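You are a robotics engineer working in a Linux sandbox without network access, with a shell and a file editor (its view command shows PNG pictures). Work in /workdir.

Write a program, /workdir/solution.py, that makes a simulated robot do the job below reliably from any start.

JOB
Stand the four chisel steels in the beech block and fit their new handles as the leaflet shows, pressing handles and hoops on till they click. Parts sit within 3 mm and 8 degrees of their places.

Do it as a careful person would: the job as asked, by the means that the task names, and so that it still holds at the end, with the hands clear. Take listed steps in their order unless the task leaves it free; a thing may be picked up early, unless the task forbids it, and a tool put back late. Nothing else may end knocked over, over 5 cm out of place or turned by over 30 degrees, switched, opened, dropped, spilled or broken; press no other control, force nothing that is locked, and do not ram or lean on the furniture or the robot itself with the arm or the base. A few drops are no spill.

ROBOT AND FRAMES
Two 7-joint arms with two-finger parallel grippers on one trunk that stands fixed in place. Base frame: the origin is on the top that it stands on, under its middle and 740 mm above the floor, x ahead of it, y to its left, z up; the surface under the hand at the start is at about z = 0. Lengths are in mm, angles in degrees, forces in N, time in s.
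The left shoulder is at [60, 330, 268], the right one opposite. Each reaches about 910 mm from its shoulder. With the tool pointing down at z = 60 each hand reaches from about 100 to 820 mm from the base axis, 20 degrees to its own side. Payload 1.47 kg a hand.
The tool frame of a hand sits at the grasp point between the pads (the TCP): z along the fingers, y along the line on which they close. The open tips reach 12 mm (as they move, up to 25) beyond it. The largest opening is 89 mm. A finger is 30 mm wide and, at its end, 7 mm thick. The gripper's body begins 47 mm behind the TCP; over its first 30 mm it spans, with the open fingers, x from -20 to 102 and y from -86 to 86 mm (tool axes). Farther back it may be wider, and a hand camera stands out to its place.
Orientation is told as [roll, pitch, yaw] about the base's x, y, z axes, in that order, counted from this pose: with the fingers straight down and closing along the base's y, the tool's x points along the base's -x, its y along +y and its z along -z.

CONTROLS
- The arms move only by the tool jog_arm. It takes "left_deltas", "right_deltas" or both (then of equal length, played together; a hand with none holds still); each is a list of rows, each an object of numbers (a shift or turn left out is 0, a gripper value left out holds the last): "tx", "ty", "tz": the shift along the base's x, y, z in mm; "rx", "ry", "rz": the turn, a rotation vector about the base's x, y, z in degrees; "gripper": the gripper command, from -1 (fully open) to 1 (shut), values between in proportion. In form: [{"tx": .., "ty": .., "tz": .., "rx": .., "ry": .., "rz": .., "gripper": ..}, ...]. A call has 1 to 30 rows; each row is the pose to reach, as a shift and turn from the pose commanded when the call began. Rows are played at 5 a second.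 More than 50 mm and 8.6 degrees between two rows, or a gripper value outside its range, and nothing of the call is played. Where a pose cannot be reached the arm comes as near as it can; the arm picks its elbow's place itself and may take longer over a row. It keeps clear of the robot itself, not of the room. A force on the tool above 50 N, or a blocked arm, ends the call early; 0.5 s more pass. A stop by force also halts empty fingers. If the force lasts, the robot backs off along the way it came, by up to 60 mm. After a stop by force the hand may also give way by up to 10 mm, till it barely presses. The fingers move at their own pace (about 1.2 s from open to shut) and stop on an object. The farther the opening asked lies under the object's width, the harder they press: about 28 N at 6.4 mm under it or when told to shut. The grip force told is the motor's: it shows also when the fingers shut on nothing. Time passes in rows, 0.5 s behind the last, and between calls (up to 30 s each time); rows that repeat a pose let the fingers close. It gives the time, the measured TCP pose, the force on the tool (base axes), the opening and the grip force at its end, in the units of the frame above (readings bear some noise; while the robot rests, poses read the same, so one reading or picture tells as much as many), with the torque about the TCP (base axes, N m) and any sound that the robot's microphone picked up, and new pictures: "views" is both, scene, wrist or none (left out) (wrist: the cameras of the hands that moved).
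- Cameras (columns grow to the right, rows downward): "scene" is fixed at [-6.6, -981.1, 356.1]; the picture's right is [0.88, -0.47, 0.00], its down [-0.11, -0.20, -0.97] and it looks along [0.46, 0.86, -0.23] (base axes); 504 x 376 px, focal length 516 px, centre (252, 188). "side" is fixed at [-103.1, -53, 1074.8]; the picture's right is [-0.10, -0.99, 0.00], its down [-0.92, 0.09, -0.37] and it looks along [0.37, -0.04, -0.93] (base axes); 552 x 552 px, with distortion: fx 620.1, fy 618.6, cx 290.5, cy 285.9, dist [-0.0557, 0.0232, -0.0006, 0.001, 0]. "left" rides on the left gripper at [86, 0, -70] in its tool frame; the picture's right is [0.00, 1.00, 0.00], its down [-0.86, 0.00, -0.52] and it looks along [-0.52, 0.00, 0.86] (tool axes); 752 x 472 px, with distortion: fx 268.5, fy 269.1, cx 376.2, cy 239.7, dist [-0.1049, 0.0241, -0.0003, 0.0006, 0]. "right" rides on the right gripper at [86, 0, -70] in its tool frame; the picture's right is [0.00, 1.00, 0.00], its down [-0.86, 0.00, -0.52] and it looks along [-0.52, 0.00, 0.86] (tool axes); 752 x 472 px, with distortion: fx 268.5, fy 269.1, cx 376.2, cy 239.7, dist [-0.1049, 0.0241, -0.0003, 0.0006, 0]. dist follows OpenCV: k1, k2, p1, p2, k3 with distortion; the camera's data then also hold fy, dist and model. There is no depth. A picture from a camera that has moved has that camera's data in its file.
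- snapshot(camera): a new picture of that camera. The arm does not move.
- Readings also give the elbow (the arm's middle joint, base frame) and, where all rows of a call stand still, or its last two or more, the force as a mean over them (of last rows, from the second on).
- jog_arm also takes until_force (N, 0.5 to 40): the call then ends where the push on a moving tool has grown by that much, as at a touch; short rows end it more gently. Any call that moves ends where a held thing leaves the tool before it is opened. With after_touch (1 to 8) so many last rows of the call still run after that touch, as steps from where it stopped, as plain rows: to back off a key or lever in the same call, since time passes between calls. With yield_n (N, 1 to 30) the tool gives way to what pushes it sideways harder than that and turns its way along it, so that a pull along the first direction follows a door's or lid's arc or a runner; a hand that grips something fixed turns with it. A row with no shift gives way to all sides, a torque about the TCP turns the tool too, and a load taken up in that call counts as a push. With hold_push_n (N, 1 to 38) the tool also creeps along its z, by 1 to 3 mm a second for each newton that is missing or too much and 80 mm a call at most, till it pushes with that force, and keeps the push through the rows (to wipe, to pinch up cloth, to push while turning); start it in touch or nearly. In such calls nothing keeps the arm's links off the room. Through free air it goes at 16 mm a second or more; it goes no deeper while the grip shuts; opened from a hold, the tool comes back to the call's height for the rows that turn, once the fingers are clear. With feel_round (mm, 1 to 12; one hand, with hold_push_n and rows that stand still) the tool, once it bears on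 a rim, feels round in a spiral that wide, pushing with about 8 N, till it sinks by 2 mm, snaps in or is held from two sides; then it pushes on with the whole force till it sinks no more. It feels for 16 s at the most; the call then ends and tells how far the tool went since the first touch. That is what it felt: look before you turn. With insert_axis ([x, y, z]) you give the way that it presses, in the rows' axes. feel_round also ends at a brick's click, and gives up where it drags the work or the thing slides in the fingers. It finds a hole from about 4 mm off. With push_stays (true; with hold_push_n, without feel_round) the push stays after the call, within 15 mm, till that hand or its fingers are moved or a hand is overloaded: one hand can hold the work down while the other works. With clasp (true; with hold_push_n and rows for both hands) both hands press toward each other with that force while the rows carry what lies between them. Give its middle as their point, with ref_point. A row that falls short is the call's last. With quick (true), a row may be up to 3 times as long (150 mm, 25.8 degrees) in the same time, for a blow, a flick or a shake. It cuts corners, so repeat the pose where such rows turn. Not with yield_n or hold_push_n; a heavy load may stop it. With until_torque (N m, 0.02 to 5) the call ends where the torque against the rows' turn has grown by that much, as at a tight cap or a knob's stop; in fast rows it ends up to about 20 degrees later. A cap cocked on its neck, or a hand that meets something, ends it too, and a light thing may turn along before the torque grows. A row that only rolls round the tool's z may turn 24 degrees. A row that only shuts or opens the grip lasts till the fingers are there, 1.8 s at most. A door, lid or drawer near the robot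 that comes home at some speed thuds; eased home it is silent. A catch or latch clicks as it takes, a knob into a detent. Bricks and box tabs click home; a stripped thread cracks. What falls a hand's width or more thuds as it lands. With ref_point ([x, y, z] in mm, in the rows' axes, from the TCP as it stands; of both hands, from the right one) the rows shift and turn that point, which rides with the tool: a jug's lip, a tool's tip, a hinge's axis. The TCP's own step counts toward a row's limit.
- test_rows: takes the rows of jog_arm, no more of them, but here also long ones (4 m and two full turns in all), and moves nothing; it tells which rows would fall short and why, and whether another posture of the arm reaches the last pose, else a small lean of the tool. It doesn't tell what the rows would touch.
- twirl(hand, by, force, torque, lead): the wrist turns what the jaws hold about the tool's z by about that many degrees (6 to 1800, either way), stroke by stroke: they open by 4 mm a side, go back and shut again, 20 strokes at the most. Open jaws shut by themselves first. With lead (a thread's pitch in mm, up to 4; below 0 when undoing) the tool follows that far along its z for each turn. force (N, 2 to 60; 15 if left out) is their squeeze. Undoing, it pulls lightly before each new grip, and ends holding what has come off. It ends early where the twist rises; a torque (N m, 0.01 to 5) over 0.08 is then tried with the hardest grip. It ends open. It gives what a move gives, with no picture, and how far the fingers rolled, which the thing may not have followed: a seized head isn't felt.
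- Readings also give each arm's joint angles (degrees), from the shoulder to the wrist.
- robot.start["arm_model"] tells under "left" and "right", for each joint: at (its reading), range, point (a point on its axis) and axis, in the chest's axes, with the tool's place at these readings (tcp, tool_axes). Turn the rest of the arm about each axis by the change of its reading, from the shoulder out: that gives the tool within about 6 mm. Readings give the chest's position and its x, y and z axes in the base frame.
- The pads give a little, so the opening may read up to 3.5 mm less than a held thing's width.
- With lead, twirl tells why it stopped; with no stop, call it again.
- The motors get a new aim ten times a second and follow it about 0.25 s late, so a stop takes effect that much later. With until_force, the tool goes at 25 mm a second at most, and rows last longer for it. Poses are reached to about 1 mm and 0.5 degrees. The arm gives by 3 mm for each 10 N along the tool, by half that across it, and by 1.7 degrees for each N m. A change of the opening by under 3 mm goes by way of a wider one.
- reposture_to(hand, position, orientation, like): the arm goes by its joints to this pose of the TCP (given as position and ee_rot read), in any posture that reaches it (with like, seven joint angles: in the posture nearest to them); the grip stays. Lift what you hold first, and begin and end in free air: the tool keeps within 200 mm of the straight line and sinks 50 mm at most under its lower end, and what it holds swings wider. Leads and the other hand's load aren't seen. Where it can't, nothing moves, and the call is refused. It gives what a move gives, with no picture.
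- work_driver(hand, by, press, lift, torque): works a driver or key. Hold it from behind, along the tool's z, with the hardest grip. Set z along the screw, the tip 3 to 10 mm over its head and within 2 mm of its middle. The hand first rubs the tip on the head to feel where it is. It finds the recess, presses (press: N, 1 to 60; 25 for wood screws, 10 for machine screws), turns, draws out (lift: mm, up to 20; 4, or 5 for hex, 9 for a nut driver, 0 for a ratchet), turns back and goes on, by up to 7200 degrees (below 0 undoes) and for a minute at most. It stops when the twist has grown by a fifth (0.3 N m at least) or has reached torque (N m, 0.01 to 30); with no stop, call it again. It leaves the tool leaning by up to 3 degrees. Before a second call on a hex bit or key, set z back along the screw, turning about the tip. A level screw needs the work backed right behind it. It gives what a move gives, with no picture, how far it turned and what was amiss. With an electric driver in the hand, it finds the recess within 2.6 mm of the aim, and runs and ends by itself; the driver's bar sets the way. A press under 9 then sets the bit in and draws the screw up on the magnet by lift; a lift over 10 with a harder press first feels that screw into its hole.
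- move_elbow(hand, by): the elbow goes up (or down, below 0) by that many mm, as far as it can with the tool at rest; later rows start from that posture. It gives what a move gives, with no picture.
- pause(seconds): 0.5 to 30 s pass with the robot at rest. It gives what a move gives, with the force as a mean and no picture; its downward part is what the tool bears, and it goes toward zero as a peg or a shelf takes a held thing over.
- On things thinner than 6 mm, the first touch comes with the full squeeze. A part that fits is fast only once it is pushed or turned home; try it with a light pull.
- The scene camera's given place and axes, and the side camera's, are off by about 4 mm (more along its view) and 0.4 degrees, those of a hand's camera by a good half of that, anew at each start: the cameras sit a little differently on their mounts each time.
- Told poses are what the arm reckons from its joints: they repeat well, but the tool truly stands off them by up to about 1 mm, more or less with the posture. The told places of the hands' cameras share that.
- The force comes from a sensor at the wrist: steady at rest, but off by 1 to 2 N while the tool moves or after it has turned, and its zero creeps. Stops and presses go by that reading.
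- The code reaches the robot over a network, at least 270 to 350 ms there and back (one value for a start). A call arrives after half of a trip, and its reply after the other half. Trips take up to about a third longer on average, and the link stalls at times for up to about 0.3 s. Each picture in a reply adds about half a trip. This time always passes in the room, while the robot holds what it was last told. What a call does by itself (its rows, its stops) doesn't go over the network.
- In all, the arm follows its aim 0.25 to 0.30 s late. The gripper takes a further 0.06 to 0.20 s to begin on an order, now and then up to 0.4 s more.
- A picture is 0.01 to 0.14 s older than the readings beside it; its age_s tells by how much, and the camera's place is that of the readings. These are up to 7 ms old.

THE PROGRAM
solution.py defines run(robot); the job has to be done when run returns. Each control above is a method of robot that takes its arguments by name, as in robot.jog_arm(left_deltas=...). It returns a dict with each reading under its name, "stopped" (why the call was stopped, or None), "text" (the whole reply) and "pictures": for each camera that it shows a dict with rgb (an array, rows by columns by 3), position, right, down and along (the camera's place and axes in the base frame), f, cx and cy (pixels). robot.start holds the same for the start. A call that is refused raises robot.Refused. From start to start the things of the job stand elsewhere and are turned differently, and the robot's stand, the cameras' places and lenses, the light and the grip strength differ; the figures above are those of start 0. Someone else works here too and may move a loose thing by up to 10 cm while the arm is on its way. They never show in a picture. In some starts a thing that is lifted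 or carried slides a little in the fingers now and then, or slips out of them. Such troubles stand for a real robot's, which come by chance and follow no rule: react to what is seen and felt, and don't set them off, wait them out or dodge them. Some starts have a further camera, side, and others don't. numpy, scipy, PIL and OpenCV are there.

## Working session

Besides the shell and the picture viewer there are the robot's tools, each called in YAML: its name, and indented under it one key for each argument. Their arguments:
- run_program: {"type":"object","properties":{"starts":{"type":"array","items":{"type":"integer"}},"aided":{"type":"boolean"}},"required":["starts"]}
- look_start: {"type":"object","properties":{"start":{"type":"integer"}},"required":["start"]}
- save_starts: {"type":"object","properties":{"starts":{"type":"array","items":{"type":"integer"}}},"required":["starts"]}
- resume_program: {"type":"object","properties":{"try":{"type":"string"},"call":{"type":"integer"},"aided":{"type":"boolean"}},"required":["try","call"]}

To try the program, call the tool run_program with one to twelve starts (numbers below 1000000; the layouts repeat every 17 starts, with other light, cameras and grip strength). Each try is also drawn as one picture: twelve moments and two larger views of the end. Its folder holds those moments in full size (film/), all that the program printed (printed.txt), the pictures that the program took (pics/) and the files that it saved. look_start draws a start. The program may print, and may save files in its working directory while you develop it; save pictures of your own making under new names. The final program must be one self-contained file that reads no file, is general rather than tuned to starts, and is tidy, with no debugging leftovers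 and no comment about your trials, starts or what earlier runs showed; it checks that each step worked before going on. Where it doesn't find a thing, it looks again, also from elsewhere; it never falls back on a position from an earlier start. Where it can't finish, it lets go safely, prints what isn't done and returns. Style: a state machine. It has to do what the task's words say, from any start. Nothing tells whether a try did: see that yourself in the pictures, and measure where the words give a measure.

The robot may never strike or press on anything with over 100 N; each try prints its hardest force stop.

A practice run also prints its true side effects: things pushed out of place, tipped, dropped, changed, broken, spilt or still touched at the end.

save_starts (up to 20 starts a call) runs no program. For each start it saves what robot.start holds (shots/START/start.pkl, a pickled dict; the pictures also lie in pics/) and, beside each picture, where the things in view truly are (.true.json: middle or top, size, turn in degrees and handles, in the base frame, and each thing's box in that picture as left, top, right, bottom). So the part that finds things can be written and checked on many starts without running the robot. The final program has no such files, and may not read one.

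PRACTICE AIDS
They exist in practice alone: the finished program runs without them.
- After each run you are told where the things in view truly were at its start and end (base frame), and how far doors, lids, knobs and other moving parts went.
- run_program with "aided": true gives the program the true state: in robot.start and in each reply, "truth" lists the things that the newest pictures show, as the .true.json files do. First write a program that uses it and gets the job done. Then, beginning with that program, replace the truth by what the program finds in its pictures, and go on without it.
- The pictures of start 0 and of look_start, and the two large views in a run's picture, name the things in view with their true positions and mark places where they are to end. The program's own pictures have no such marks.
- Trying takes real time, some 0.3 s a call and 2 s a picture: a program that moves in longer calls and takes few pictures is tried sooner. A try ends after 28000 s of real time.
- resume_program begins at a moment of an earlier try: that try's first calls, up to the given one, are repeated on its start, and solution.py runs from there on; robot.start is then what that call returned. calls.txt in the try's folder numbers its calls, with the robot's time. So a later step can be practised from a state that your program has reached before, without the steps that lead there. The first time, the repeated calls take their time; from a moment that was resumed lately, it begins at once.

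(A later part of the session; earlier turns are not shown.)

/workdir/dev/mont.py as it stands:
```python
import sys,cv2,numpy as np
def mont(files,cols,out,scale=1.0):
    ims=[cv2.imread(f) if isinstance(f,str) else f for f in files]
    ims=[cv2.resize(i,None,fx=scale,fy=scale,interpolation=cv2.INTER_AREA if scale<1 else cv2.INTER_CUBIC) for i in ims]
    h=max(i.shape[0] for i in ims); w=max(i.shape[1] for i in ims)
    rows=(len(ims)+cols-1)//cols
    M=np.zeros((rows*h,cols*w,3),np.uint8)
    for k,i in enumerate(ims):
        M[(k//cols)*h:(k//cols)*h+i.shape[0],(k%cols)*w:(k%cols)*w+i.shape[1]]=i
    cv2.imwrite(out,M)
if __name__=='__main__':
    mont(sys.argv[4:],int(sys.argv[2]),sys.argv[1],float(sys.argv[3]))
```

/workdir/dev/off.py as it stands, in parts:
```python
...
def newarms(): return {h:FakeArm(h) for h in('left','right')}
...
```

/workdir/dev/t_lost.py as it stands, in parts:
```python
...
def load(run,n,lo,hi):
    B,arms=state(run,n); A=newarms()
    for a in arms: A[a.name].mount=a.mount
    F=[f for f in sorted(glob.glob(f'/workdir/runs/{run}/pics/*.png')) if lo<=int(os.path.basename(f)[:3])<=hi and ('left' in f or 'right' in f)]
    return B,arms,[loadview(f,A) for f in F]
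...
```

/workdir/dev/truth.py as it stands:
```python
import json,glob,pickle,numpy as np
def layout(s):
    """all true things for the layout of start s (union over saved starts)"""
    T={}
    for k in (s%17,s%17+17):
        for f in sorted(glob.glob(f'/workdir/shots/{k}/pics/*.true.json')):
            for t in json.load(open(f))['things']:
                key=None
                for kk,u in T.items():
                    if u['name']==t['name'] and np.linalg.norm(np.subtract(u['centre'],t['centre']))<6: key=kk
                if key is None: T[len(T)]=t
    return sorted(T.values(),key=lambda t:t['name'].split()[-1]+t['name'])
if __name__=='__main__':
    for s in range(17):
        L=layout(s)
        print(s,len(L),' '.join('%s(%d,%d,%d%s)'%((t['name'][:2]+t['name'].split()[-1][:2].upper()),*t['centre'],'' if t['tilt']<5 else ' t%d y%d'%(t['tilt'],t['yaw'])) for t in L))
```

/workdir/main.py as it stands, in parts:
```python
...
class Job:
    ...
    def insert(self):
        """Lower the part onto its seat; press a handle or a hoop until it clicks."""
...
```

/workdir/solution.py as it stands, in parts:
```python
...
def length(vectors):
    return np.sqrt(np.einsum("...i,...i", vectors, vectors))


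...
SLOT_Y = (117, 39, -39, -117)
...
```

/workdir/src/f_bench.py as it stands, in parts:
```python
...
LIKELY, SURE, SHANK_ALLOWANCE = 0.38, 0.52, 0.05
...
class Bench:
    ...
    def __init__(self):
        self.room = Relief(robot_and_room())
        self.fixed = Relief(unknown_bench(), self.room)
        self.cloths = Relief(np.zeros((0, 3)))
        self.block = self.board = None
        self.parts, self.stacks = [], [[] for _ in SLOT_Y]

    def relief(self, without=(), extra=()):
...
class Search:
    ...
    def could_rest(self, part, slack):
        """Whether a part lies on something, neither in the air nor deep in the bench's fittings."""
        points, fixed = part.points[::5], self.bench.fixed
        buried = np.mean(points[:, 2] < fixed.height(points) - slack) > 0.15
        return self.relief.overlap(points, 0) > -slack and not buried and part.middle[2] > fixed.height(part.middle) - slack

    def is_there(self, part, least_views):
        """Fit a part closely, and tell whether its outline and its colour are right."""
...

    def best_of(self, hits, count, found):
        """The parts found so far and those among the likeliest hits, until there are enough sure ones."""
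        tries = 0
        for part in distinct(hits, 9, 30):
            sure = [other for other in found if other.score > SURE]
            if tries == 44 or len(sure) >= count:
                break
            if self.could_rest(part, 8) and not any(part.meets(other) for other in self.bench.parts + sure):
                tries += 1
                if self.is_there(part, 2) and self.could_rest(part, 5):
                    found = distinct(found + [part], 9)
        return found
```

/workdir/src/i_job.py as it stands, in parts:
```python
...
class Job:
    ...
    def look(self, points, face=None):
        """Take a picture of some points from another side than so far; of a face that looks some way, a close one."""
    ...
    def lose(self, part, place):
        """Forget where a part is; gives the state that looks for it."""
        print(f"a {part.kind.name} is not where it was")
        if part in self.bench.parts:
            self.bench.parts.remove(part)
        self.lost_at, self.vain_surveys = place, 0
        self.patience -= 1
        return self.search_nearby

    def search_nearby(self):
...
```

run_program:
  starts: [131,132,133,134,135,136,137,142,143,144,145,147]

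```text
start 131: the program ran to its end; ended at 1217 s after 505 calls; force stops 0; side effects: none; picture: runs/035_start131/film.png
truly, at the start (base frame, mm): narrow chisel steel middle [469.0, 335.0, 88.0], turned -90.0 degrees; brass ferrule middle [169.0, 424.0, 8.0], turned -46.0 degrees; medium chisel steel middle [389.0, 415.0, 88.0], turned -90.0 degrees; brass ferrule middle [179.0, 149.0, 8.0], turned 9.0 degrees; wide chisel steel middle [469.0, 415.0, 88.0], turned -90.0 degrees; brass ferrule middle [448.0, 505.0, 8.0], turned 106.0 degrees; broadest chisel steel middle [441.0, 238.0, 19.0], turned 36.0 degrees; brass ferrule middle [512.0, 319.0, 20.0], turned 20.0 degrees; ash handle middle [226.0, 79.0, 69.0], turned 1.0 degrees; steel hoop middle [256.0, -250.0, 18.0], turned -142.0 degrees; boxwood handle middle [442.0, -31.0, 69.0], turned 120.0 degrees; steel hoop middle [231.0, -81.0, 18.0], turned -101.0 degrees; stained handle middle [161.0, -179.0, 57.0], turned 12.0 degrees; steel hoop middle [141.0, 82.0, 6.0], turned -118.0 degrees; walnut handle middle [470.0, 81.0, 69.0], turned -49.0 degrees; steel hoop middle [204.0, 29.0, 13.0], turned -95.0 degrees
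truly, at the end (base frame, mm): narrow chisel steel middle [334.0, 217.0, 100.0], turned -90.0 degrees; brass ferrule middle [335.0, 218.0, 148.0], turned -106.0 degrees; medium chisel steel middle [334.0, 139.0, 100.0], turned -90.0 degrees; brass ferrule middle [334.0, -17.0, 148.0], turned -8.0 degrees; wide chisel steel middle [334.0, 61.0, 100.0], turned -90.0 degrees; brass ferrule middle [335.0, 139.0, 148.0], turned 46.0 degrees; broadest chisel steel middle [334.0, -17.0, 100.0], turned 90.0 degrees; brass ferrule middle [334.0, 61.0, 148.0], turned -26.0 degrees; ash handle middle [334.0, 217.0, 200.0], turned 31.0 degrees; steel hoop middle [334.0, 61.0, 249.0], turned -111.0 degrees; boxwood handle middle [334.0, 139.0, 200.0], turned 135.0 degrees; steel hoop middle [334.0, 217.0, 249.0], turned -56.0 degrees; stained handle middle [334.0, 61.0, 200.0], turned -77.0 degrees; steel hoop middle [334.0, 139.0, 249.0], turned -134.0 degrees; walnut handle middle [334.0, -17.0, 200.0], turned -64.0 degrees; steel hoop middle [334.0, -17.0, 249.0], turned -127.0 degrees
take: the left arm was stopped: stopped in row 6 (left hand): the held thing left the tool; the commanded pose is now the measured one
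a 16 mm steel is not where it was
approach: the right arm can't get there
take: the right arm was stopped: stopped in row 6 (right hand): the held thing left the tool; the commanded pose is now the measured one
a ferrule is not where it was
a hoop is not where it was
All four chisels are fitted.

start 132: the program ran to its end; ended at 1225 s after 523 calls; force stops 0; side effects: none; picture: runs/035_start132/film.png
truly, at the start (base frame, mm): narrow chisel steel middle [469.0, 335.0, 88.0], turned -90.0 degrees; brass ferrule middle [185.0, 388.0, 8.0], turned -116.0 degrees; medium chisel steel middle [389.0, 415.0, 88.0], turned -90.0 degrees; brass ferrule middle [285.0, 447.0, 20.0], turned -110.0 degrees; wide chisel steel middle [469.0, 415.0, 88.0], turned -90.0 degrees; brass ferrule middle [205.0, 118.0, 14.0], turned -52.0 degrees; broadest chisel steel middle [487.0, 29.0, 19.0], turned -27.0 degrees; brass ferrule middle [445.0, 112.0, 20.0], turned 49.0 degrees; ash handle middle [510.0, -61.0, 69.0], turned 7.0 degrees; steel hoop middle [223.0, -293.0, 14.0], turned 100.0 degrees; boxwood handle middle [187.0, -103.0, 57.0], turned -29.0 degrees; steel hoop middle [485.0, -242.0, 18.0], turned -1.0 degrees; stained handle middle [175.0, 82.0, 19.0], turned -67.0 degrees; steel hoop middle [330.0, -255.0, 18.0], turned -171.0 degrees; walnut handle middle [324.0, -311.0, 57.0], turned 14.0 degrees; steel hoop middle [237.0, -20.0, 18.0], turned -26.0 degrees
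truly, at the end (base frame, mm): narrow chisel steel middle [336.0, 217.0, 100.0], turned -90.0 degrees; brass ferrule middle [335.0, 61.0, 148.0], turned 171.0 degrees; medium chisel steel middle [334.0, 139.0, 100.0], turned -90.0 degrees; brass ferrule middle [336.0, 217.0, 148.0], turned -156.0 degrees; wide chisel steel middle [334.0, 61.0, 100.0], turned -90.0 degrees; brass ferrule middle [334.0, -17.0, 148.0], turned 103.0 degrees; broadest chisel steel middle [335.0, -17.0, 100.0], turned -90.0 degrees; brass ferrule middle [334.0, 138.0, 148.0], turned 48.0 degrees; ash handle middle [336.0, 217.0, 200.0], turned 37.0 degrees; steel hoop middle [334.0, -17.0, 249.0], turned 26.0 degrees; boxwood handle middle [334.0, 139.0, 200.0], turned 16.0 degrees; steel hoop middle [334.0, 139.0, 249.0], turned 43.0 degrees; stained handle middle [334.0, 61.0, 200.0], turned -76.0 degrees; steel hoop middle [337.0, 217.0, 249.0], turned -125.0 degrees; walnut handle middle [334.0, -17.0, 200.0], turned 59.0 degrees; steel hoop middle [334.0, 61.0, 249.0], turned -26.0 degrees
the 30 mm steel stopped 42 mm short of its seat
All four chisels are fitted.

start 133: the program ran to its end; ended at 1180 s after 497 calls; force stops 0; side effects: none; picture: runs/035_start133/film.png
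truly, at the start (base frame, mm): narrow chisel steel middle [419.0, 85.0, 88.0], turned -90.0 degrees; brass ferrule middle [139.0, -60.0, 8.0], turned 141.0 degrees; medium chisel steel middle [339.0, 165.0, 88.0], turned -90.0 degrees; brass ferrule middle [268.0, 251.0, 13.0], turned -150.0 degrees; wide chisel steel middle [419.0, 165.0, 88.0], turned -90.0 degrees; brass ferrule middle [334.0, 214.0, 20.0], turned 8.0 degrees; broadest chisel steel middle [161.0, -141.0, 15.0], turned -142.0 degrees; brass ferrule middle [429.0, -159.0, 20.0], turned -139.0 degrees; ash handle middle [368.0, -326.0, 69.0], turned -43.0 degrees; steel hoop middle [107.0, -123.0, 6.0], turned -10.0 degrees; boxwood handle middle [371.0, -176.0, 69.0], turned 133.0 degrees; stained handle middle [371.0, -256.0, 69.0], turned 46.0 degrees; steel hoop middle [456.0, -270.0, 18.0], turned -14.0 degrees; walnut handle middle [224.0, -527.0, 69.0], turned 82.0 degrees; steel hoop middle [378.0, -119.0, 18.0], turned 12.0 degrees; chisel leaflet middle [591.0, -125.0, 133.0], turned -90.0 degrees
truly, at the end (base frame, mm): narrow chisel steel middle [284.0, -33.0, 100.0], turned -90.0 degrees; brass ferrule middle [286.0, -189.0, 148.0], turned -172.0 degrees; medium chisel steel middle [286.0, -111.0, 100.0], turned -90.0 degrees; brass ferrule middle [285.0, -267.0, 148.0], turned -36.0 degrees; wide chisel steel middle [286.0, -189.0, 100.0], turned -90.0 degrees; brass ferrule middle [286.0, -111.0, 148.0], turned -38.0 degrees; broadest chisel steel middle [284.0, -267.0, 100.0], turned -90.0 degrees; brass ferrule middle [284.0, -32.0, 148.0], turned -111.0 degrees; ash handle middle [283.0, -33.0, 200.0], turned 1.0 degrees; steel hoop middle [286.0, -189.0, 249.0], turned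 -54.0 degrees; boxwood handle middle [286.0, -111.0, 200.0], turned 148.0 degrees; steel hoop middle [287.0, -111.0, 249.0], turned -159.0 degrees; stained handle middle [286.0, -189.0, 200.0], turned 61.0 degrees; steel hoop middle [284.0, -267.0, 249.0], turned -14.0 degrees; walnut handle middle [284.0, -267.0, 200.0], turned 96.0 degrees; steel hoop middle [283.0, -33.0, 249.0], turned 27.0 degrees
a ferrule is not where it was
All four chisels are fitted.

start 134: the program ran to its end; ended at 3623 s after 1462 calls; force stops 0; side effects: hoop on the floor; picture: runs/035_start134/film.png
truly, at the start (base frame, mm): narrow chisel steel middle [469.0, 185.0, 88.0], turned -90.0 degrees; brass ferrule middle [175.0, 50.0, 8.0], turned 91.0 degrees; medium chisel steel middle [389.0, 265.0, 88.0], turned -90.0 degrees; brass ferrule middle [166.0, 225.0, 8.0], turned -95.0 degrees; wide chisel steel middle [469.0, 265.0, 88.0], turned -90.0 degrees; brass ferrule middle [332.0, 138.0, 20.0], turned 177.0 degrees; broadest chisel steel middle [318.0, 277.0, 21.0], turned -162.0 degrees; brass ferrule middle [201.0, 285.0, 8.0], turned -17.0 degrees; ash handle middle [220.0, -233.0, 69.0], turned -63.0 degrees; steel hoop middle [508.0, -55.0, 18.0], turned -61.0 degrees; boxwood handle middle [232.0, -434.0, 69.0], turned -16.0 degrees; steel hoop middle [139.0, -103.0, 6.0], turned 72.0 degrees; stained handle middle [500.0, 45.0, 69.0], turned 80.0 degrees; steel hoop middle [235.0, 8.0, 18.0], turned -23.0 degrees; walnut handle middle [573.0, -501.0, 15.0], turned -81.0 degrees; steel hoop middle [328.0, -454.0, 6.0], turned -167.0 degrees
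truly, at the end (base frame, mm): narrow chisel steel middle [336.0, 67.0, 100.0], turned -90.0 degrees; brass ferrule middle [338.0, -11.0, 148.0], turned 104.0 degrees; medium chisel steel middle [336.0, -11.0, 100.0], turned -90.0 degrees; brass ferrule middle [338.0, -89.0, 148.0], turned -111.0 degrees; wide chisel steel middle [336.0, -89.0, 100.0], turned -90.0 degrees; brass ferrule middle [338.0, 67.0, 148.0], turned 162.0 degrees; broadest chisel steel middle [337.0, -167.0, 100.0], turned 90.0 degrees; brass ferrule middle [338.0, -167.0, 148.0], turned -2.0 degrees; ash handle middle [340.0, 67.0, 199.0], turned -33.0 degrees; steel hoop middle [340.0, -89.0, 249.0], turned -60.0 degrees; boxwood handle middle [339.0, -11.0, 200.0], turned -17.0 degrees; steel hoop middle [341.0, 67.0, 249.0], turned 102.0 degrees; stained handle middle [339.0, -89.0, 200.0], turned 50.0 degrees; steel hoop middle [340.0, -11.0, 249.0], turned -9.0 degrees; walnut handle middle [340.0, -167.0, 199.0], turned -46.0 degrees; steel hoop middle [619.0, -1080.0, -726.0], turned -68.0 degrees
align: the 30 mm steel doesn't sit in the fingers as it should
carry: the right arm was stopped: stopped in row 11 (right hand): the held thing left the tool; the commanded pose is now the measured one
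a hoop is not where it was
a hoop is not where it was
a hoop is not where it was
a hoop is not where it was
inspect: no viewpoint is within reach
a hoop is not where it was
a hoop is not where it was
a hoop is not where it was
a hoop is not where it was
a hoop is not where it was
a hoop is not where it was
a hoop is not where it was
a hoop is not where it was
a hoop is not where it was
a hoop is not where it was
a hoop is not where it was
a hoop is not where it was
a hoop is not where it was
a hoop is not where it was
a hoop is not where it was
a hoop is not where it was
a hoop is not where it was
a hoop is not where it was
a hoop is not where it was
a hoop is not where it was
a hoop is not where it was
a hoop is not where it was
a hoop is not where it was
a hoop is not where it was
a hoop is not where it was
a hoop is not where it was
a hoop is not where it was
a hoop is not where it was
a hoop is not where it was
a hoop is not where it was
a hoop is not where it was
a hoop is not where it was
a hoop is not where it was
a hoop is not where it was
a hoop is not where it was
a hoop is not where it was
a hoop is not where it was
a hoop is not where it was
a hoop is not where it was
a hoop is not where it was
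a hoop is not where it was
a hoop is not where it was
Not done: hoop in slot 4

start 135: the program ran to its end; ended at 1139 s after 498 calls; force stops 0; side effects: none; picture: runs/035_start135/film.png
truly, at the start (base frame, mm): narrow chisel steel middle [419.0, 285.0, 88.0], turned -90.0 degrees; brass ferrule middle [278.0, 430.0, 20.0], turned 158.0 degrees; medium chisel steel middle [339.0, 365.0, 88.0], turned -90.0 degrees; brass ferrule middle [399.0, 161.0, 20.0], turned 119.0 degrees; wide chisel steel middle [419.0, 365.0, 88.0], turned -90.0 degrees; brass ferrule middle [248.0, 324.0, 20.0], turned -38.0 degrees; broadest chisel steel middle [569.0, 433.0, 7.0], turned -52.0 degrees; brass ferrule middle [130.0, 88.0, 8.0], turned -4.0 degrees; ash handle middle [281.0, -196.0, 69.0], turned -175.0 degrees; steel hoop middle [158.0, 2.0, 14.0], turned -103.0 degrees; boxwood handle middle [43.0, -96.0, 15.0], turned 139.0 degrees; steel hoop middle [426.0, -64.0, 18.0], turned 118.0 degrees; stained handle middle [380.0, -332.0, 69.0], turned -33.0 degrees; steel hoop middle [379.0, 115.0, 18.0], turned -19.0 degrees; walnut handle middle [205.0, -323.0, 27.0], turned 96.0 degrees; steel hoop middle [556.0, -208.0, 6.0], turned 122.0 degrees
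truly, at the end (base frame, mm): narrow chisel steel middle [285.0, 167.0, 100.0], turned -90.0 degrees; brass ferrule middle [284.0, 10.0, 148.0], turned 83.0 degrees; medium chisel steel middle [284.0, 89.0, 100.0], turned -90.0 degrees; brass ferrule middle [285.0, 167.0, 148.0], turned 108.0 degrees; wide chisel steel middle [284.0, 11.0, 100.0], turned -90.0 degrees; brass ferrule middle [284.0, 89.0, 148.0], turned -84.0 degrees; broadest chisel steel middle [286.0, -67.0, 100.0], turned -90.0 degrees; brass ferrule middle [287.0, -67.0, 148.0], turned -34.0 degrees; ash handle middle [284.0, 167.0, 200.0], turned -142.0 degrees; steel hoop middle [287.0, -67.0, 249.0], turned -93.0 degrees; boxwood handle middle [284.0, 89.0, 200.0], turned 78.0 degrees; steel hoop middle [283.0, 89.0, 249.0], turned 149.0 degrees; stained handle middle [284.0, 11.0, 200.0], turned 27.0 degrees; steel hoop middle [284.0, 167.0, 249.0], turned -20.0 degrees; walnut handle middle [287.0, -67.0, 200.0], turned 178.0 degrees; steel hoop middle [284.0, 11.0, 249.0], turned 165.0 degrees
carry: no way found for the right arm
All four chisels are fitted.

start 136: the program ran to its end; ended at 1145 s after 500 calls; force stops 0; side effects: none; picture: runs/035_start136/film.png
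truly, at the start (base frame, mm): narrow chisel steel middle [469.0, 135.0, 88.0], turned -90.0 degrees; brass ferrule middle [468.0, 275.0, 20.0], turned -151.0 degrees; medium chisel steel middle [389.0, 215.0, 88.0], turned -90.0 degrees; brass ferrule middle [503.0, 96.0, 20.0], turned 45.0 degrees; wide chisel steel middle [469.0, 215.0, 88.0], turned -90.0 degrees; brass ferrule middle [233.0, -12.0, 20.0], turned -133.0 degrees; broadest chisel steel middle [483.0, 26.0, 19.0], turned -176.0 degrees; brass ferrule middle [166.0, 217.0, 8.0], turned -59.0 degrees; ash handle middle [351.0, -335.0, 69.0], turned -56.0 degrees; steel hoop middle [434.0, -87.0, 18.0], turned -14.0 degrees; boxwood handle middle [482.0, -314.0, 69.0], turned 111.0 degrees; steel hoop middle [523.0, -434.0, 14.0], turned -63.0 degrees; stained handle middle [158.0, -248.0, 15.0], turned -92.0 degrees; steel hoop middle [323.0, -442.0, 18.0], turned -139.0 degrees; walnut handle middle [259.0, -429.0, 69.0], turned 76.0 degrees; steel hoop middle [243.0, -140.0, 18.0], turned 48.0 degrees
truly, at the end (base frame, mm): narrow chisel steel middle [334.0, 17.0, 100.0], turned -90.0 degrees; brass ferrule middle [335.0, -139.0, 148.0], turned 164.0 degrees; medium chisel steel middle [334.0, -61.0, 100.0], turned -90.0 degrees; brass ferrule middle [334.0, -216.0, 148.0], turned 16.0 degrees; wide chisel steel middle [335.0, -139.0, 100.0], turned -90.0 degrees; brass ferrule middle [334.0, -61.0, 148.0], turned -148.0 degrees; broadest chisel steel middle [335.0, -217.0, 100.0], turned -90.0 degrees; brass ferrule middle [334.0, 16.0, 148.0], turned -57.0 degrees; ash handle middle [334.0, 17.0, 200.0], turned -11.0 degrees; steel hoop middle [334.0, -61.0, 249.0], turned 0.0 degrees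; boxwood handle middle [334.0, -61.0, 200.0], turned 157.0 degrees; steel hoop middle [334.0, -217.0, 249.0], turned 33.0 degrees; stained handle middle [334.0, -139.0, 200.0], turned 135.0 degrees; steel hoop middle [334.0, 17.0, 249.0], turned -63.0 degrees; walnut handle middle [334.0, -217.0, 200.0], turned 76.0 degrees; steel hoop middle [334.0, -139.0, 249.0], turned 63.0 degrees
All four chisels are fitted.

start 137: the program ran to its end; ended at 1260 s after 506 calls; force stops 0; side effects: none; picture: runs/035_start137/film.png
truly, at the start (base frame, mm): narrow chisel steel middle [419.0, 385.0, 88.0], turned -90.0 degrees; brass ferrule middle [314.0, 557.0, 8.0], turned -158.0 degrees; medium chisel steel middle [339.0, 465.0, 88.0], turned -90.0 degrees; brass ferrule middle [200.0, 133.0, 20.0], turned 142.0 degrees; wide chisel steel middle [419.0, 465.0, 88.0], turned -90.0 degrees; brass ferrule middle [379.0, 509.0, 20.0], turned -171.0 degrees; broadest chisel steel middle [458.0, 86.0, 19.0], turned -175.0 degrees; brass ferrule middle [397.0, 153.0, 20.0], turned 154.0 degrees; ash handle middle [123.0, -9.0, 57.0], turned 42.0 degrees; steel hoop middle [90.0, -209.0, 6.0], turned 66.0 degrees; boxwood handle middle [515.0, -101.0, 57.0], turned 74.0 degrees; steel hoop middle [410.0, 57.0, 18.0], turned 85.0 degrees; stained handle middle [459.0, -139.0, 69.0], turned -158.0 degrees; steel hoop middle [172.0, 219.0, 18.0], turned -173.0 degrees; walnut handle middle [382.0, -140.0, 69.0], turned 137.0 degrees; steel hoop middle [364.0, 84.0, 18.0], turned -26.0 degrees
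truly, at the end (base frame, mm): narrow chisel steel middle [285.0, 267.0, 100.0], turned -90.0 degrees; medium chisel steel middle [286.0, 189.0, 100.0], turned -90.0 degrees; brass ferrule middle [285.0, 189.0, 148.0], turned 170.0 degrees; wide chisel steel middle [286.0, 111.0, 100.0], turned -90.0 degrees; brass ferrule middle [285.0, 111.0, 148.0], turned 113.0 degrees; broadest chisel steel middle [286.0, 33.0, 100.0], turned 90.0 degrees; brass ferrule middle [286.0, 267.0, 148.0], turned 170.0 degrees; ash handle middle [285.0, 267.0, 200.0], turned -2.0 degrees; steel hoop middle [286.0, 33.0, 249.0], turned 51.0 degrees; boxwood handle middle [286.0, 189.0, 200.0], turned 116.0 degrees; steel hoop middle [286.0, 189.0, 249.0], turned 97.0 degrees; stained handle middle [286.0, 111.0, 200.0], turned -114.0 degrees; steel hoop middle [286.0, 111.0, 249.0], turned -172.0 degrees; walnut handle middle [286.0, 33.0, 200.0], turned 167.0 degrees; steel hoop middle [285.0, 267.0, 249.0], turned 4.0 degrees; yellow polishing cloth middle [361.0, 697.0, 17.0], its own corners [[396.0, 672.0, 1.0], [436.0, 740.0, 2.0], [255.0, 758.0, 1.0], [359.0, 579.0, 1.0]], 32% lying open
carry: the right arm can't get there
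All four chisels are fitted.

start 142: the program ran to its end; ended at 1034 s after 456 calls; force stops 0; side effects: none; picture: runs/035_start142/film.png
truly, at the start (base frame, mm): narrow chisel steel middle [469.0, 235.0, 88.0], turned -90.0 degrees; brass ferrule middle [263.0, 346.0, 20.0], turned 100.0 degrees; medium chisel steel middle [389.0, 315.0, 88.0], turned -90.0 degrees; brass ferrule middle [251.0, -27.0, 20.0], turned -47.0 degrees; wide chisel steel middle [469.0, 315.0, 88.0], turned -90.0 degrees; brass ferrule middle [242.0, 198.0, 20.0], turned -90.0 degrees; broadest chisel steel middle [217.0, 154.0, 15.0], turned -123.0 degrees; brass ferrule middle [422.0, 13.0, 20.0], turned -170.0 degrees; ash handle middle [534.0, -252.0, 57.0], turned -85.0 degrees; steel hoop middle [471.0, -340.0, 18.0], turned -104.0 degrees; boxwood handle middle [496.0, -133.0, 69.0], turned -96.0 degrees; steel hoop middle [182.0, -341.0, 6.0], turned -85.0 degrees; stained handle middle [171.0, -171.0, 57.0], turned 102.0 degrees; steel hoop middle [244.0, -96.0, 18.0], turned -145.0 degrees; walnut handle middle [433.0, -47.0, 69.0], turned 2.0 degrees; steel hoop middle [371.0, -220.0, 18.0], turned -156.0 degrees
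truly, at the end (base frame, mm): narrow chisel steel middle [334.0, 117.0, 100.0], turned -90.0 degrees; brass ferrule middle [334.0, 117.0, 148.0], turned 55.0 degrees; medium chisel steel middle [335.0, 39.0, 100.0], turned -93.0 degrees; brass ferrule middle [336.0, 39.0, 148.0], turned -49.0 degrees; wide chisel steel middle [335.0, -39.0, 100.0], turned -88.0 degrees; brass ferrule middle [334.0, -117.0, 148.0], turned -121.0 degrees; broadest chisel steel middle [334.0, -117.0, 100.0], turned 90.0 degrees; brass ferrule middle [336.0, -39.0, 148.0], turned 175.0 degrees; ash handle middle [334.0, 117.0, 200.0], turned -40.0 degrees; steel hoop middle [336.0, 39.0, 249.0], turned -44.0 degrees; boxwood handle middle [336.0, 39.0, 200.0], turned -71.0 degrees; steel hoop middle [334.0, -117.0, 249.0], turned 71.0 degrees; stained handle middle [336.0, -39.0, 200.0], turned 13.0 degrees; steel hoop middle [336.0, -39.0, 249.0], turned -144.0 degrees; walnut handle middle [334.0, -117.0, 200.0], turned 2.0 degrees; steel hoop middle [334.0, 117.0, 249.0], turned -126.0 degrees
All four chisels are fitted.

start 143: the program ran to its end; ended at 1287 s after 560 calls; force stops 0; side effects: none; picture: runs/035_start143/film.png
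truly, at the start (base frame, mm): narrow chisel steel middle [469.0, 135.0, 88.0], turned -90.0 degrees; brass ferrule middle [171.0, 86.0, 8.0], turned 127.0 degrees; medium chisel steel middle [389.0, 215.0, 88.0], turned -90.0 degrees; brass ferrule middle [525.0, 162.0, 13.0], turned 63.0 degrees; wide chisel steel middle [469.0, 215.0, 88.0], turned -90.0 degrees; brass ferrule middle [546.0, 209.0, 8.0], turned 68.0 degrees; broadest chisel steel middle [502.0, 301.0, 10.0], turned -99.0 degrees; brass ferrule middle [156.0, 203.0, 8.0], turned -20.0 degrees; ash handle middle [447.0, -117.0, 69.0], turned 76.0 degrees; steel hoop middle [220.0, -146.0, 18.0], turned -157.0 degrees; boxwood handle middle [464.0, -238.0, 69.0], turned 21.0 degrees; steel hoop middle [414.0, -284.0, 18.0], turned 89.0 degrees; stained handle middle [466.0, -59.0, 69.0], turned -174.0 degrees; steel hoop middle [208.0, -309.0, 14.0], turned 37.0 degrees; walnut handle middle [463.0, -183.0, 69.0], turned 71.0 degrees; steel hoop middle [244.0, -484.0, 18.0], turned -121.0 degrees
truly, at the end (base frame, mm): narrow chisel steel middle [334.0, 17.0, 100.0], turned -90.0 degrees; brass ferrule middle [334.0, -139.0, 148.0], turned 81.0 degrees; medium chisel steel middle [334.0, -61.0, 100.0], turned -90.0 degrees; brass ferrule middle [336.0, -217.0, 148.0], turned 173.0 degrees; wide chisel steel middle [334.0, -139.0, 100.0], turned -90.0 degrees; brass ferrule middle [334.0, -61.0, 148.0], turned 20.0 degrees; broadest chisel steel middle [336.0, -217.0, 100.0], turned -90.0 degrees; brass ferrule middle [334.0, 16.0, 148.0], turned -18.0 degrees; ash handle middle [333.0, 17.0, 200.0], turned 107.0 degrees; steel hoop middle [332.0, -61.0, 249.0], turned -142.0 degrees;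 boxwood handle middle [333.0, -61.0, 200.0], turned 50.0 degrees; steel hoop middle [332.0, 17.0, 249.0], turned 136.0 degrees; stained handle middle [333.0, -139.0, 200.0], turned -173.0 degrees; steel hoop middle [336.0, -217.0, 249.0], turned 44.0 degrees; walnut handle middle [336.0, -217.0, 200.0], turned 70.0 degrees; steel hoop middle [333.0, -139.0, 249.0], turned -45.0 degrees
align: the 30 mm steel doesn't sit in the fingers as it should
the 30 mm steel stopped -9 mm short of its seat
align: the 30 mm steel doesn't sit in the fingers as it should
the 30 mm steel stopped -9 mm short of its seat
align: the 30 mm steel doesn't sit in the fingers as it should
lay_over: the right arm fell short of its goal
try_again: the right arm fell short of its goal
try_again: the right arm fell short of its goal
the 30 mm steel stopped 41 mm short of its seat
the 30 mm steel stopped 41 mm short of its seat
All four chisels are fitted.

start 144: the program ran to its end; ended at 923 s after 414 calls; force stops 0; side effects: none; picture: runs/035_start144/film.png
truly, at the start (base frame, mm): narrow chisel steel middle [419.0, 285.0, 88.0], turned -90.0 degrees; brass ferrule middle [201.0, 386.0, 20.0], turned -105.0 degrees; medium chisel steel middle [339.0, 365.0, 88.0], turned -90.0 degrees; brass ferrule middle [517.0, 371.0, 8.0], turned -27.0 degrees; wide chisel steel middle [419.0, 365.0, 88.0], turned -90.0 degrees; brass ferrule middle [340.0, 417.0, 20.0], turned 70.0 degrees; broadest chisel steel middle [404.0, 484.0, 12.0], turned 11.0 degrees; brass ferrule middle [420.0, 216.0, 20.0], turned 94.0 degrees; ash handle middle [139.0, 66.0, 57.0], turned 143.0 degrees; steel hoop middle [200.0, 8.0, 18.0], turned 154.0 degrees; boxwood handle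 middle [413.0, -89.0, 69.0], turned 180.0 degrees; steel hoop middle [84.0, -210.0, 6.0], turned 93.0 degrees; stained handle middle [370.0, -198.0, 69.0], turned -174.0 degrees; steel hoop middle [334.0, -144.0, 18.0], turned -40.0 degrees; walnut handle middle [452.0, -331.0, 69.0], turned -145.0 degrees; steel hoop middle [216.0, -348.0, 14.0], turned 32.0 degrees
truly, at the end (base frame, mm): narrow chisel steel middle [284.0, 167.0, 100.0], turned -90.0 degrees; brass ferrule middle [284.0, 89.0, 148.0], turned -180.0 degrees; medium chisel steel middle [284.0, 89.0, 100.0], turned -90.0 degrees; brass ferrule middle [286.0, -67.0, 148.0], turned -86.0 degrees; wide chisel steel middle [284.0, 11.0, 100.0], turned -90.0 degrees; brass ferrule middle [284.0, 12.0, 148.0], turned -6.0 degrees; broadest chisel steel middle [286.0, -67.0, 100.0], turned -90.0 degrees; brass ferrule middle [285.0, 167.0, 148.0], turned 70.0 degrees; ash handle middle [284.0, 167.0, 200.0], turned -173.0 degrees; steel hoop middle [284.0, 89.0, 249.0], turned 169.0 degrees; boxwood handle middle [284.0, 89.0, 200.0], turned -165.0 degrees; steel hoop middle [284.0, 11.0, 249.0], turned 63.0 degrees; stained handle middle [284.0, 11.0, 200.0], turned -144.0 degrees; steel hoop middle [284.0, 167.0, 249.0], turned -9.0 degrees; walnut handle middle [286.0, -67.0, 200.0], turned -100.0 degrees; steel hoop middle [286.0, -67.0, 249.0], turned 39.0 degrees
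All four chisels are fitted.

start 145: the program ran to its end; ended at 1048 s after 471 calls; force stops 0; side effects: none; picture: runs/035_start145/film.png
truly, at the start (base frame, mm): narrow chisel steel middle [469.0, 385.0, 88.0], turned -90.0 degrees; brass ferrule middle [201.0, 119.0, 8.0], turned -102.0 degrees; medium chisel steel middle [389.0, 465.0, 88.0], turned -90.0 degrees; brass ferrule middle [397.0, 536.0, 20.0], turned -118.0 degrees; wide chisel steel middle [469.0, 465.0, 88.0], turned -90.0 degrees; brass ferrule middle [163.0, 367.0, 8.0], turned 171.0 degrees; broadest chisel steel middle [434.0, 217.0, 21.0], turned 133.0 degrees; brass ferrule middle [533.0, 464.0, 8.0], turned -45.0 degrees; ash handle middle [326.0, -194.0, 69.0], turned 3.0 degrees; steel hoop middle [125.0, 211.0, 6.0], turned -14.0 degrees; boxwood handle middle [432.0, 136.0, 69.0], turned 58.0 degrees; steel hoop middle [437.0, -295.0, 6.0], turned 178.0 degrees; stained handle middle [329.0, -49.0, 69.0], turned 54.0 degrees; steel hoop middle [229.0, 68.0, 18.0], turned -89.0 degrees; walnut handle middle [174.0, 64.0, 57.0], turned 57.0 degrees; steel hoop middle [412.0, -143.0, 18.0], turned 38.0 degrees
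truly, at the end (base frame, mm): narrow chisel steel middle [334.0, 267.0, 100.0], turned -90.0 degrees; brass ferrule middle [334.0, 189.0, 148.0], turned -70.0 degrees; medium chisel steel middle [334.0, 189.0, 100.0], turned -90.0 degrees; brass ferrule middle [335.0, 111.0, 148.0], turned 168.0 degrees; wide chisel steel middle [336.0, 111.0, 100.0], turned -90.0 degrees; brass ferrule middle [336.0, 33.0, 148.0], turned 7.0 degrees; broadest chisel steel middle [336.0, 33.0, 100.0], turned 90.0 degrees; brass ferrule middle [335.0, 267.0, 148.0], turned -74.0 degrees; ash handle middle [334.0, 267.0, 200.0], turned 48.0 degrees; steel hoop middle [334.0, 189.0, 249.0], turned 18.0 degrees; boxwood handle middle [334.0, 189.0, 200.0], turned 60.0 degrees; steel hoop middle [336.0, 111.0, 249.0], turned -135.0 degrees; stained handle middle [336.0, 111.0, 200.0], turned 69.0 degrees; steel hoop middle [337.0, 33.0, 249.0], turned -74.0 degrees; walnut handle middle [336.0, 33.0, 200.0], turned 72.0 degrees; steel hoop middle [334.0, 267.0, 249.0], turned 83.0 degrees
align: the 30 mm steel doesn't sit in the fingers as it should
approach: the left arm can't get there
approach: the left arm can't get there
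approach: the left arm can't get there
All four chisels are fitted.

start 147: the program ran to its end; ended at 1315 s after 588 calls; force stops 0; side effects: none; picture: runs/035_start147/film.png
truly, at the start (base frame, mm): narrow chisel steel middle [419.0, 235.0, 88.0], turned -90.0 degrees; brass ferrule middle [191.0, 9.0, 20.0], turned 144.0 degrees; medium chisel steel middle [339.0, 315.0, 88.0], turned -90.0 degrees; brass ferrule middle [124.0, 137.0, 8.0], turned 48.0 degrees; wide chisel steel middle [419.0, 315.0, 88.0], turned -90.0 degrees; brass ferrule middle [293.0, 333.0, 20.0], turned -56.0 degrees; broadest chisel steel middle [220.0, 314.0, 19.0], turned 49.0 degrees; brass ferrule middle [405.0, 13.0, 20.0], turned -100.0 degrees; ash handle middle [133.0, 12.0, 57.0], turned -115.0 degrees; steel hoop middle [271.0, -384.0, 18.0], turned -6.0 degrees; boxwood handle middle [393.0, -143.0, 69.0], turned -118.0 degrees; steel hoop middle [202.0, -343.0, 18.0], turned 97.0 degrees; stained handle middle [393.0, -34.0, 69.0], turned -23.0 degrees; steel hoop middle [173.0, -122.0, 18.0], turned -38.0 degrees; walnut handle middle [514.0, -297.0, 57.0], turned -109.0 degrees; steel hoop middle [420.0, -433.0, 6.0], turned -30.0 degrees
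truly, at the end (base frame, mm): narrow chisel steel middle [284.0, 117.0, 100.0], turned -90.0 degrees; brass ferrule middle [286.0, 40.0, 148.0], turned 159.0 degrees; medium chisel steel middle [286.0, 39.0, 100.0], turned -90.0 degrees; brass ferrule middle [285.0, -116.0, 148.0], turned 47.0 degrees; wide chisel steel middle [285.0, -39.0, 100.0], turned -89.0 degrees; brass ferrule middle [284.0, 116.0, 148.0], turned -100.0 degrees; broadest chisel steel middle [286.0, -117.0, 100.0], turned -90.0 degrees; brass ferrule middle [285.0, -39.0, 148.0], turned -115.0 degrees; ash handle middle [284.0, 117.0, 200.0], turned -84.0 degrees; steel hoop middle [286.0, 39.0, 249.0], turned 69.0 degrees; boxwood handle middle [286.0, 39.0, 200.0], turned -88.0 degrees; steel hoop middle [284.0, 117.0, 249.0], turned 111.0 degrees; stained handle middle [284.0, -39.0, 200.0], turned -8.0 degrees; steel hoop middle [284.0, -39.0, 249.0], turned -23.0 degrees; walnut handle middle [286.0, -117.0, 200.0], turned -104.0 degrees; steel hoop middle [286.0, -117.0, 249.0], turned -11.0 degrees
take: the left arm was stopped: stopped in row 6 (left hand): the held thing left the tool; the commanded pose is now the measured one
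a 10 mm steel is not where it was
the 10 mm steel stopped 37 mm short of its seat
align: the 30 mm steel doesn't sit in the fingers as it should
align: the 30 mm steel doesn't sit in the fingers as it should
a ferrule is not where it was
align: the handle doesn't sit in the fingers as it should
align: the handle doesn't sit in the fingers as it should
align: the handle doesn't sit in the fingers as it should
carry: the right arm was stopped: stopped in row 8 (right hand): the held thing left the tool; the commanded pose is now the measured one
a handle is not where it was
carry: the right arm was stopped: stopped in row 16 (right hand): the held thing left the tool; the commanded pose is now the measured one
a hoop is not where it was
All four chisels are fitted.
```

View /workdir/runs/035_start134/film.png

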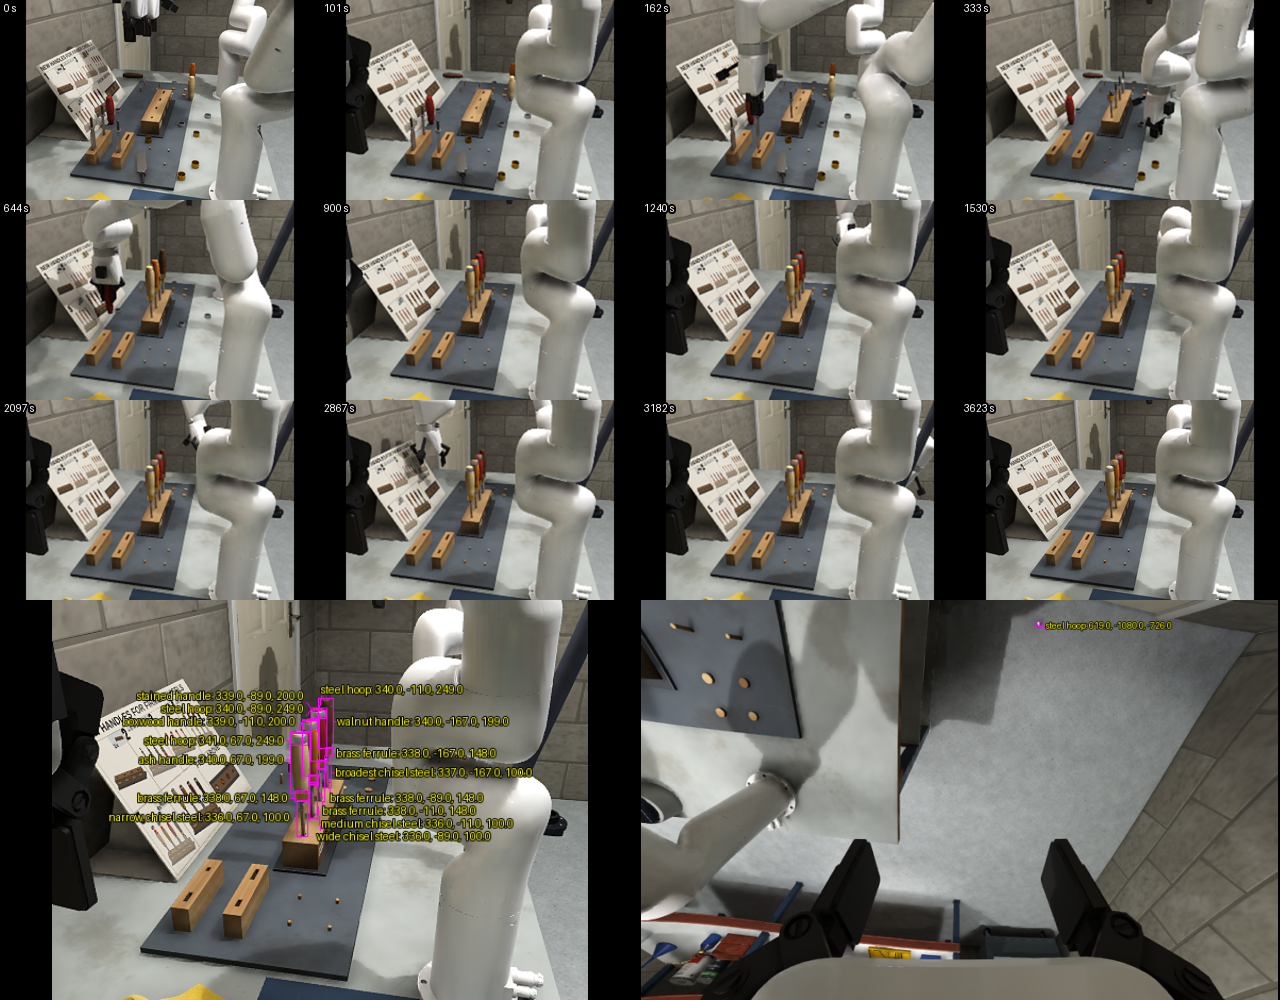

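```bash
cd /workdir; python3 - <<'E'
import sys; sys.path.insert(0,'dev')
from off import *
arms=newarms(); o=[]
F=[f for f in sorted(glob.glob('runs/035_start134/pics/*.png'),key=lambda f:int(os.path.basename(f).split('_')[0])) if 'left' in f or 'right' in f]
for f in F:
    n=int(os.path.basename(f).split('_')[0])
    if 400<n<720:
        p=json.load(open(f[:-4]+'.json')); e=np.array(p['position']); a=np.array(p['along']); hit=e-a*(e[2]-10)/a[2]
        o.append('%s e(%d,%d,%d)->(%d,%d)'%(os.path.basename(f)[:5],*e,*hit[:2]))
print('; '.join(o))
E
```

```text
401_r e(519,-196,298)->(373,-103); 403_r e(518,-397,298)->(372,-302); 406_r e(244,-42,243)->(57,-150); 409_r e(140,-15,85)->(140,-127); 415_l e(67,-146,120)->(124,-112); 423_l e(303,-8,376)->(404,185); 431_l e(134,-51,243)->(325,59); 433_l e(149,6,99)->(281,7); 436_l e(151,7,131)->(226,6); 443_l e(258,-34,376)->(468,25); 445_l e(269,-31,380)->(459,21); 446_l e(263,-32,379)->(462,21); 455_r e(510,64,242)->(509,-154); 457_r e(424,-54,127)->(494,-54); 461_r e(423,-54,130)->(497,-54); 468_r e(258,-87,376)->(470,-87); 477_l e(318,79,299)->(493,90); 480_l e(178,191,319)->(270,195); 483_l e(346,351,300)->(382,522); 485_l e(239,380,319)->(190,456); 487_l e(270,33,300)->(216,198); 490_l e(568,79,299)->(395,71); 492_l e(569,279,299)->(393,269); 496_r e(318,-79,299)->(492,-89); 498_r e(179,-192,318)->(270,-195); 500_r e(345,-351,298)->(382,-521); 502_r e(239,-380,318)->(191,-454); 504_r e(269,-33,313)->(212,-207); 508_r e(568,-79,298)->(396,-69); 510_r e(568,-278,298)->(394,-270); 512_r e(51,-105,243)->(51,-322); 515_r e(-118,-175,221)->(155,-331); 518_r e(240,-119,221)->(82,-395); 520_r e(56,-76,222)->(212,-348); 522_r e(276,-380,243)->(87,-272); 525_r e(130,-534,221)->(130,-215); 530_r e(-131,-223,221)->(144,-383); 533_r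 e(-3,-102,221)->(-1,-419); 535_r e(316,-275,221)->(3,-277); 538_r e(205,-103,222)->(47,-374); 540_r e(227,-491,221)->(70,-218); 543_r e(129,-559,222)->(131,-244); 547_r e(-108,-164,222)->(48,-436); 552_r e(-107,-504,221)->(49,-229); 555_r e(295,-236,222)->(24,-392); 558_r e(130,-119,222)->(131,-434); 561_r e(259,-433,221)->(-14,-274); 564_r e(131,-549,222)->(130,-236); 568_r e(-99,-174,243)->(9,-363); 575_r e(-94,-172,243)->(15,-359); 579_r e(-94,-464,251)->(83,-153); 582_r e(240,-163,222)->(83,-435); 584_r e(45,-105,243)->(157,-292); 586_r e(276,-425,242)->(88,-315); 589_r e(129,-578,221)->(131,-260); 592_r e(-131,-454,243)->(57,-342); 595_r e(13,-564,221)->(14,-246); 597_r e(315,-344,222)->(0,-344); 600_r e(213,-158,241)->(107,-347); 603_r e(205,-522,221)->(46,-249); 606_r e(55,-565,221)->(214,-289); 610_r e(-104,-168,222)->(52,-445); 614_r e(-105,-505,222)->(50,-233); 617_r e(295,-238,221)->(23,-394); 620_r e(130,-122,222)->(131,-436); 623_r e(259,-435,221)->(-15,-276); 626_r e(131,-553,222)->(130,-240); 631_r e(-103,-171,222)->(55,-445); 635_r e(-104,-508,221)->(54,-233); 639_r e(-153,-255,68)->(-78,-298); 642_r e(316,-315,221)->(-1,-316); 645_r e(205,-145,222)->(48,-416); 647_r e(215,-509,242)->(106,-321); 650_r e(32,-574,222)->(193,-299); 654_r e(-104,-168,222)->(54,-443); 659_r e(-105,-506,222)->(53,-231); 662_r e(295,-239,221)->(22,-397); 665_r e(131,-122,221)->(131,-437); 668_r e(259,-436,221)->(-15,-280); 671_r e(130,-552,221)->(130,-237); 675_r e(-98,-175,243)->(11,-363); 679_r e(-95,-465,251)->(84,-154); 682_r e(-95,-464,251)->(84,-153); 685_r e(-88,-453,278)->(38,-232); 689_r e(241,-164,221)->(85,-436); 691_r e(47,-106,242)->(155,-296); 693_r e(275,-426,242)->(88,-318); 696_r e(130,-578,221)->(132,-261); 699_r e(-104,-511,222)->(53,-236); 703_r e(-104,-175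,222)->(53,-446); 706_r e(295,-394,222)->(22,-236); 709_r e(204,-148,221)->(50,-418); 711_r e(130,-562,220)->(131,-244); 714_r e(130,-559,221)->(130,-242); 716_r e(-141,-443,242)->(47,-332)
```

```bash
cd /workdir; python3 - <<'E'
import sys; sys.path.insert(0,'dev'); from sub import sub
sub('f_bench.py','''        self.parts, self.stacks = [], [[] for _ in SLOT_Y]
''','''        self.parts, self.stacks, self.vanished = [], [[] for _ in SLOT_Y], []
''')
sub('f_bench.py','''    def best_of(self, hits, count, found):''','''    def is_mirage(self, part):
        """Whether a faint match lies where others have already failed to bear a closer look."""
        return part.score < SURE and sum(length(other.middle - part.middle) < 20 for other in self.bench.vanished) > 1

    def best_of(self, hits, count, found):''')
sub('f_bench.py','''                if self.is_there(part, 2) and self.could_rest(part, 5):''','''                if self.is_there(part, 2) and self.could_rest(part, 5) and not self.is_mirage(part):''')
sub('i_job.py','''        """Forget where a part is; gives the state that looks for it."""
        print(f"a {part.kind.name} is not where it was")
        if part in self.bench.parts:
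            self.bench.parts.remove(part)
        self.lost_at, self.vain_surveys = place, 0
        self.patience -= 1
        return self.search_nearby
''','''        """Forget where a part is; gives the state that looks for it, nearby or else all over the bench."""
        print(f"a {part.kind.name} is not where it was")
        if part in self.bench.parts:
            self.bench.parts.remove(part)
            self.bench.vanished.append(part)
        is_first = self.lost_at is None
        self.lost_at, self.vain_surveys = place, 0
        self.patience -= 1
        return self.search_nearby if is_first else self.survey
''')
E
bash dev/build.sh; cp dev/wrapper.py solution.py; grep -n "lost_at" src/i_job.py
```

```text
31:        self.part = self.size = self.move = self.held = self.lost_at = self.setback = None
114:        self.in_doubt, self.lost_at, self.views = False, None, []
132:        is_first = self.lost_at is None
133:        self.lost_at, self.vain_surveys = place, 0
139:        centre, self.views = np.clip(self.lost_at[:2], *(BENCH_AREA + [[100, 0], [0, 0]]).T), []
217:        self.misses, self.setbacks, self.clicks, self.lost_at = 0, 0, self.mover.clicks, None
427:        self.in_doubt |= self.lost_at is not None or not self.part
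428:        self.lost_at = place
```

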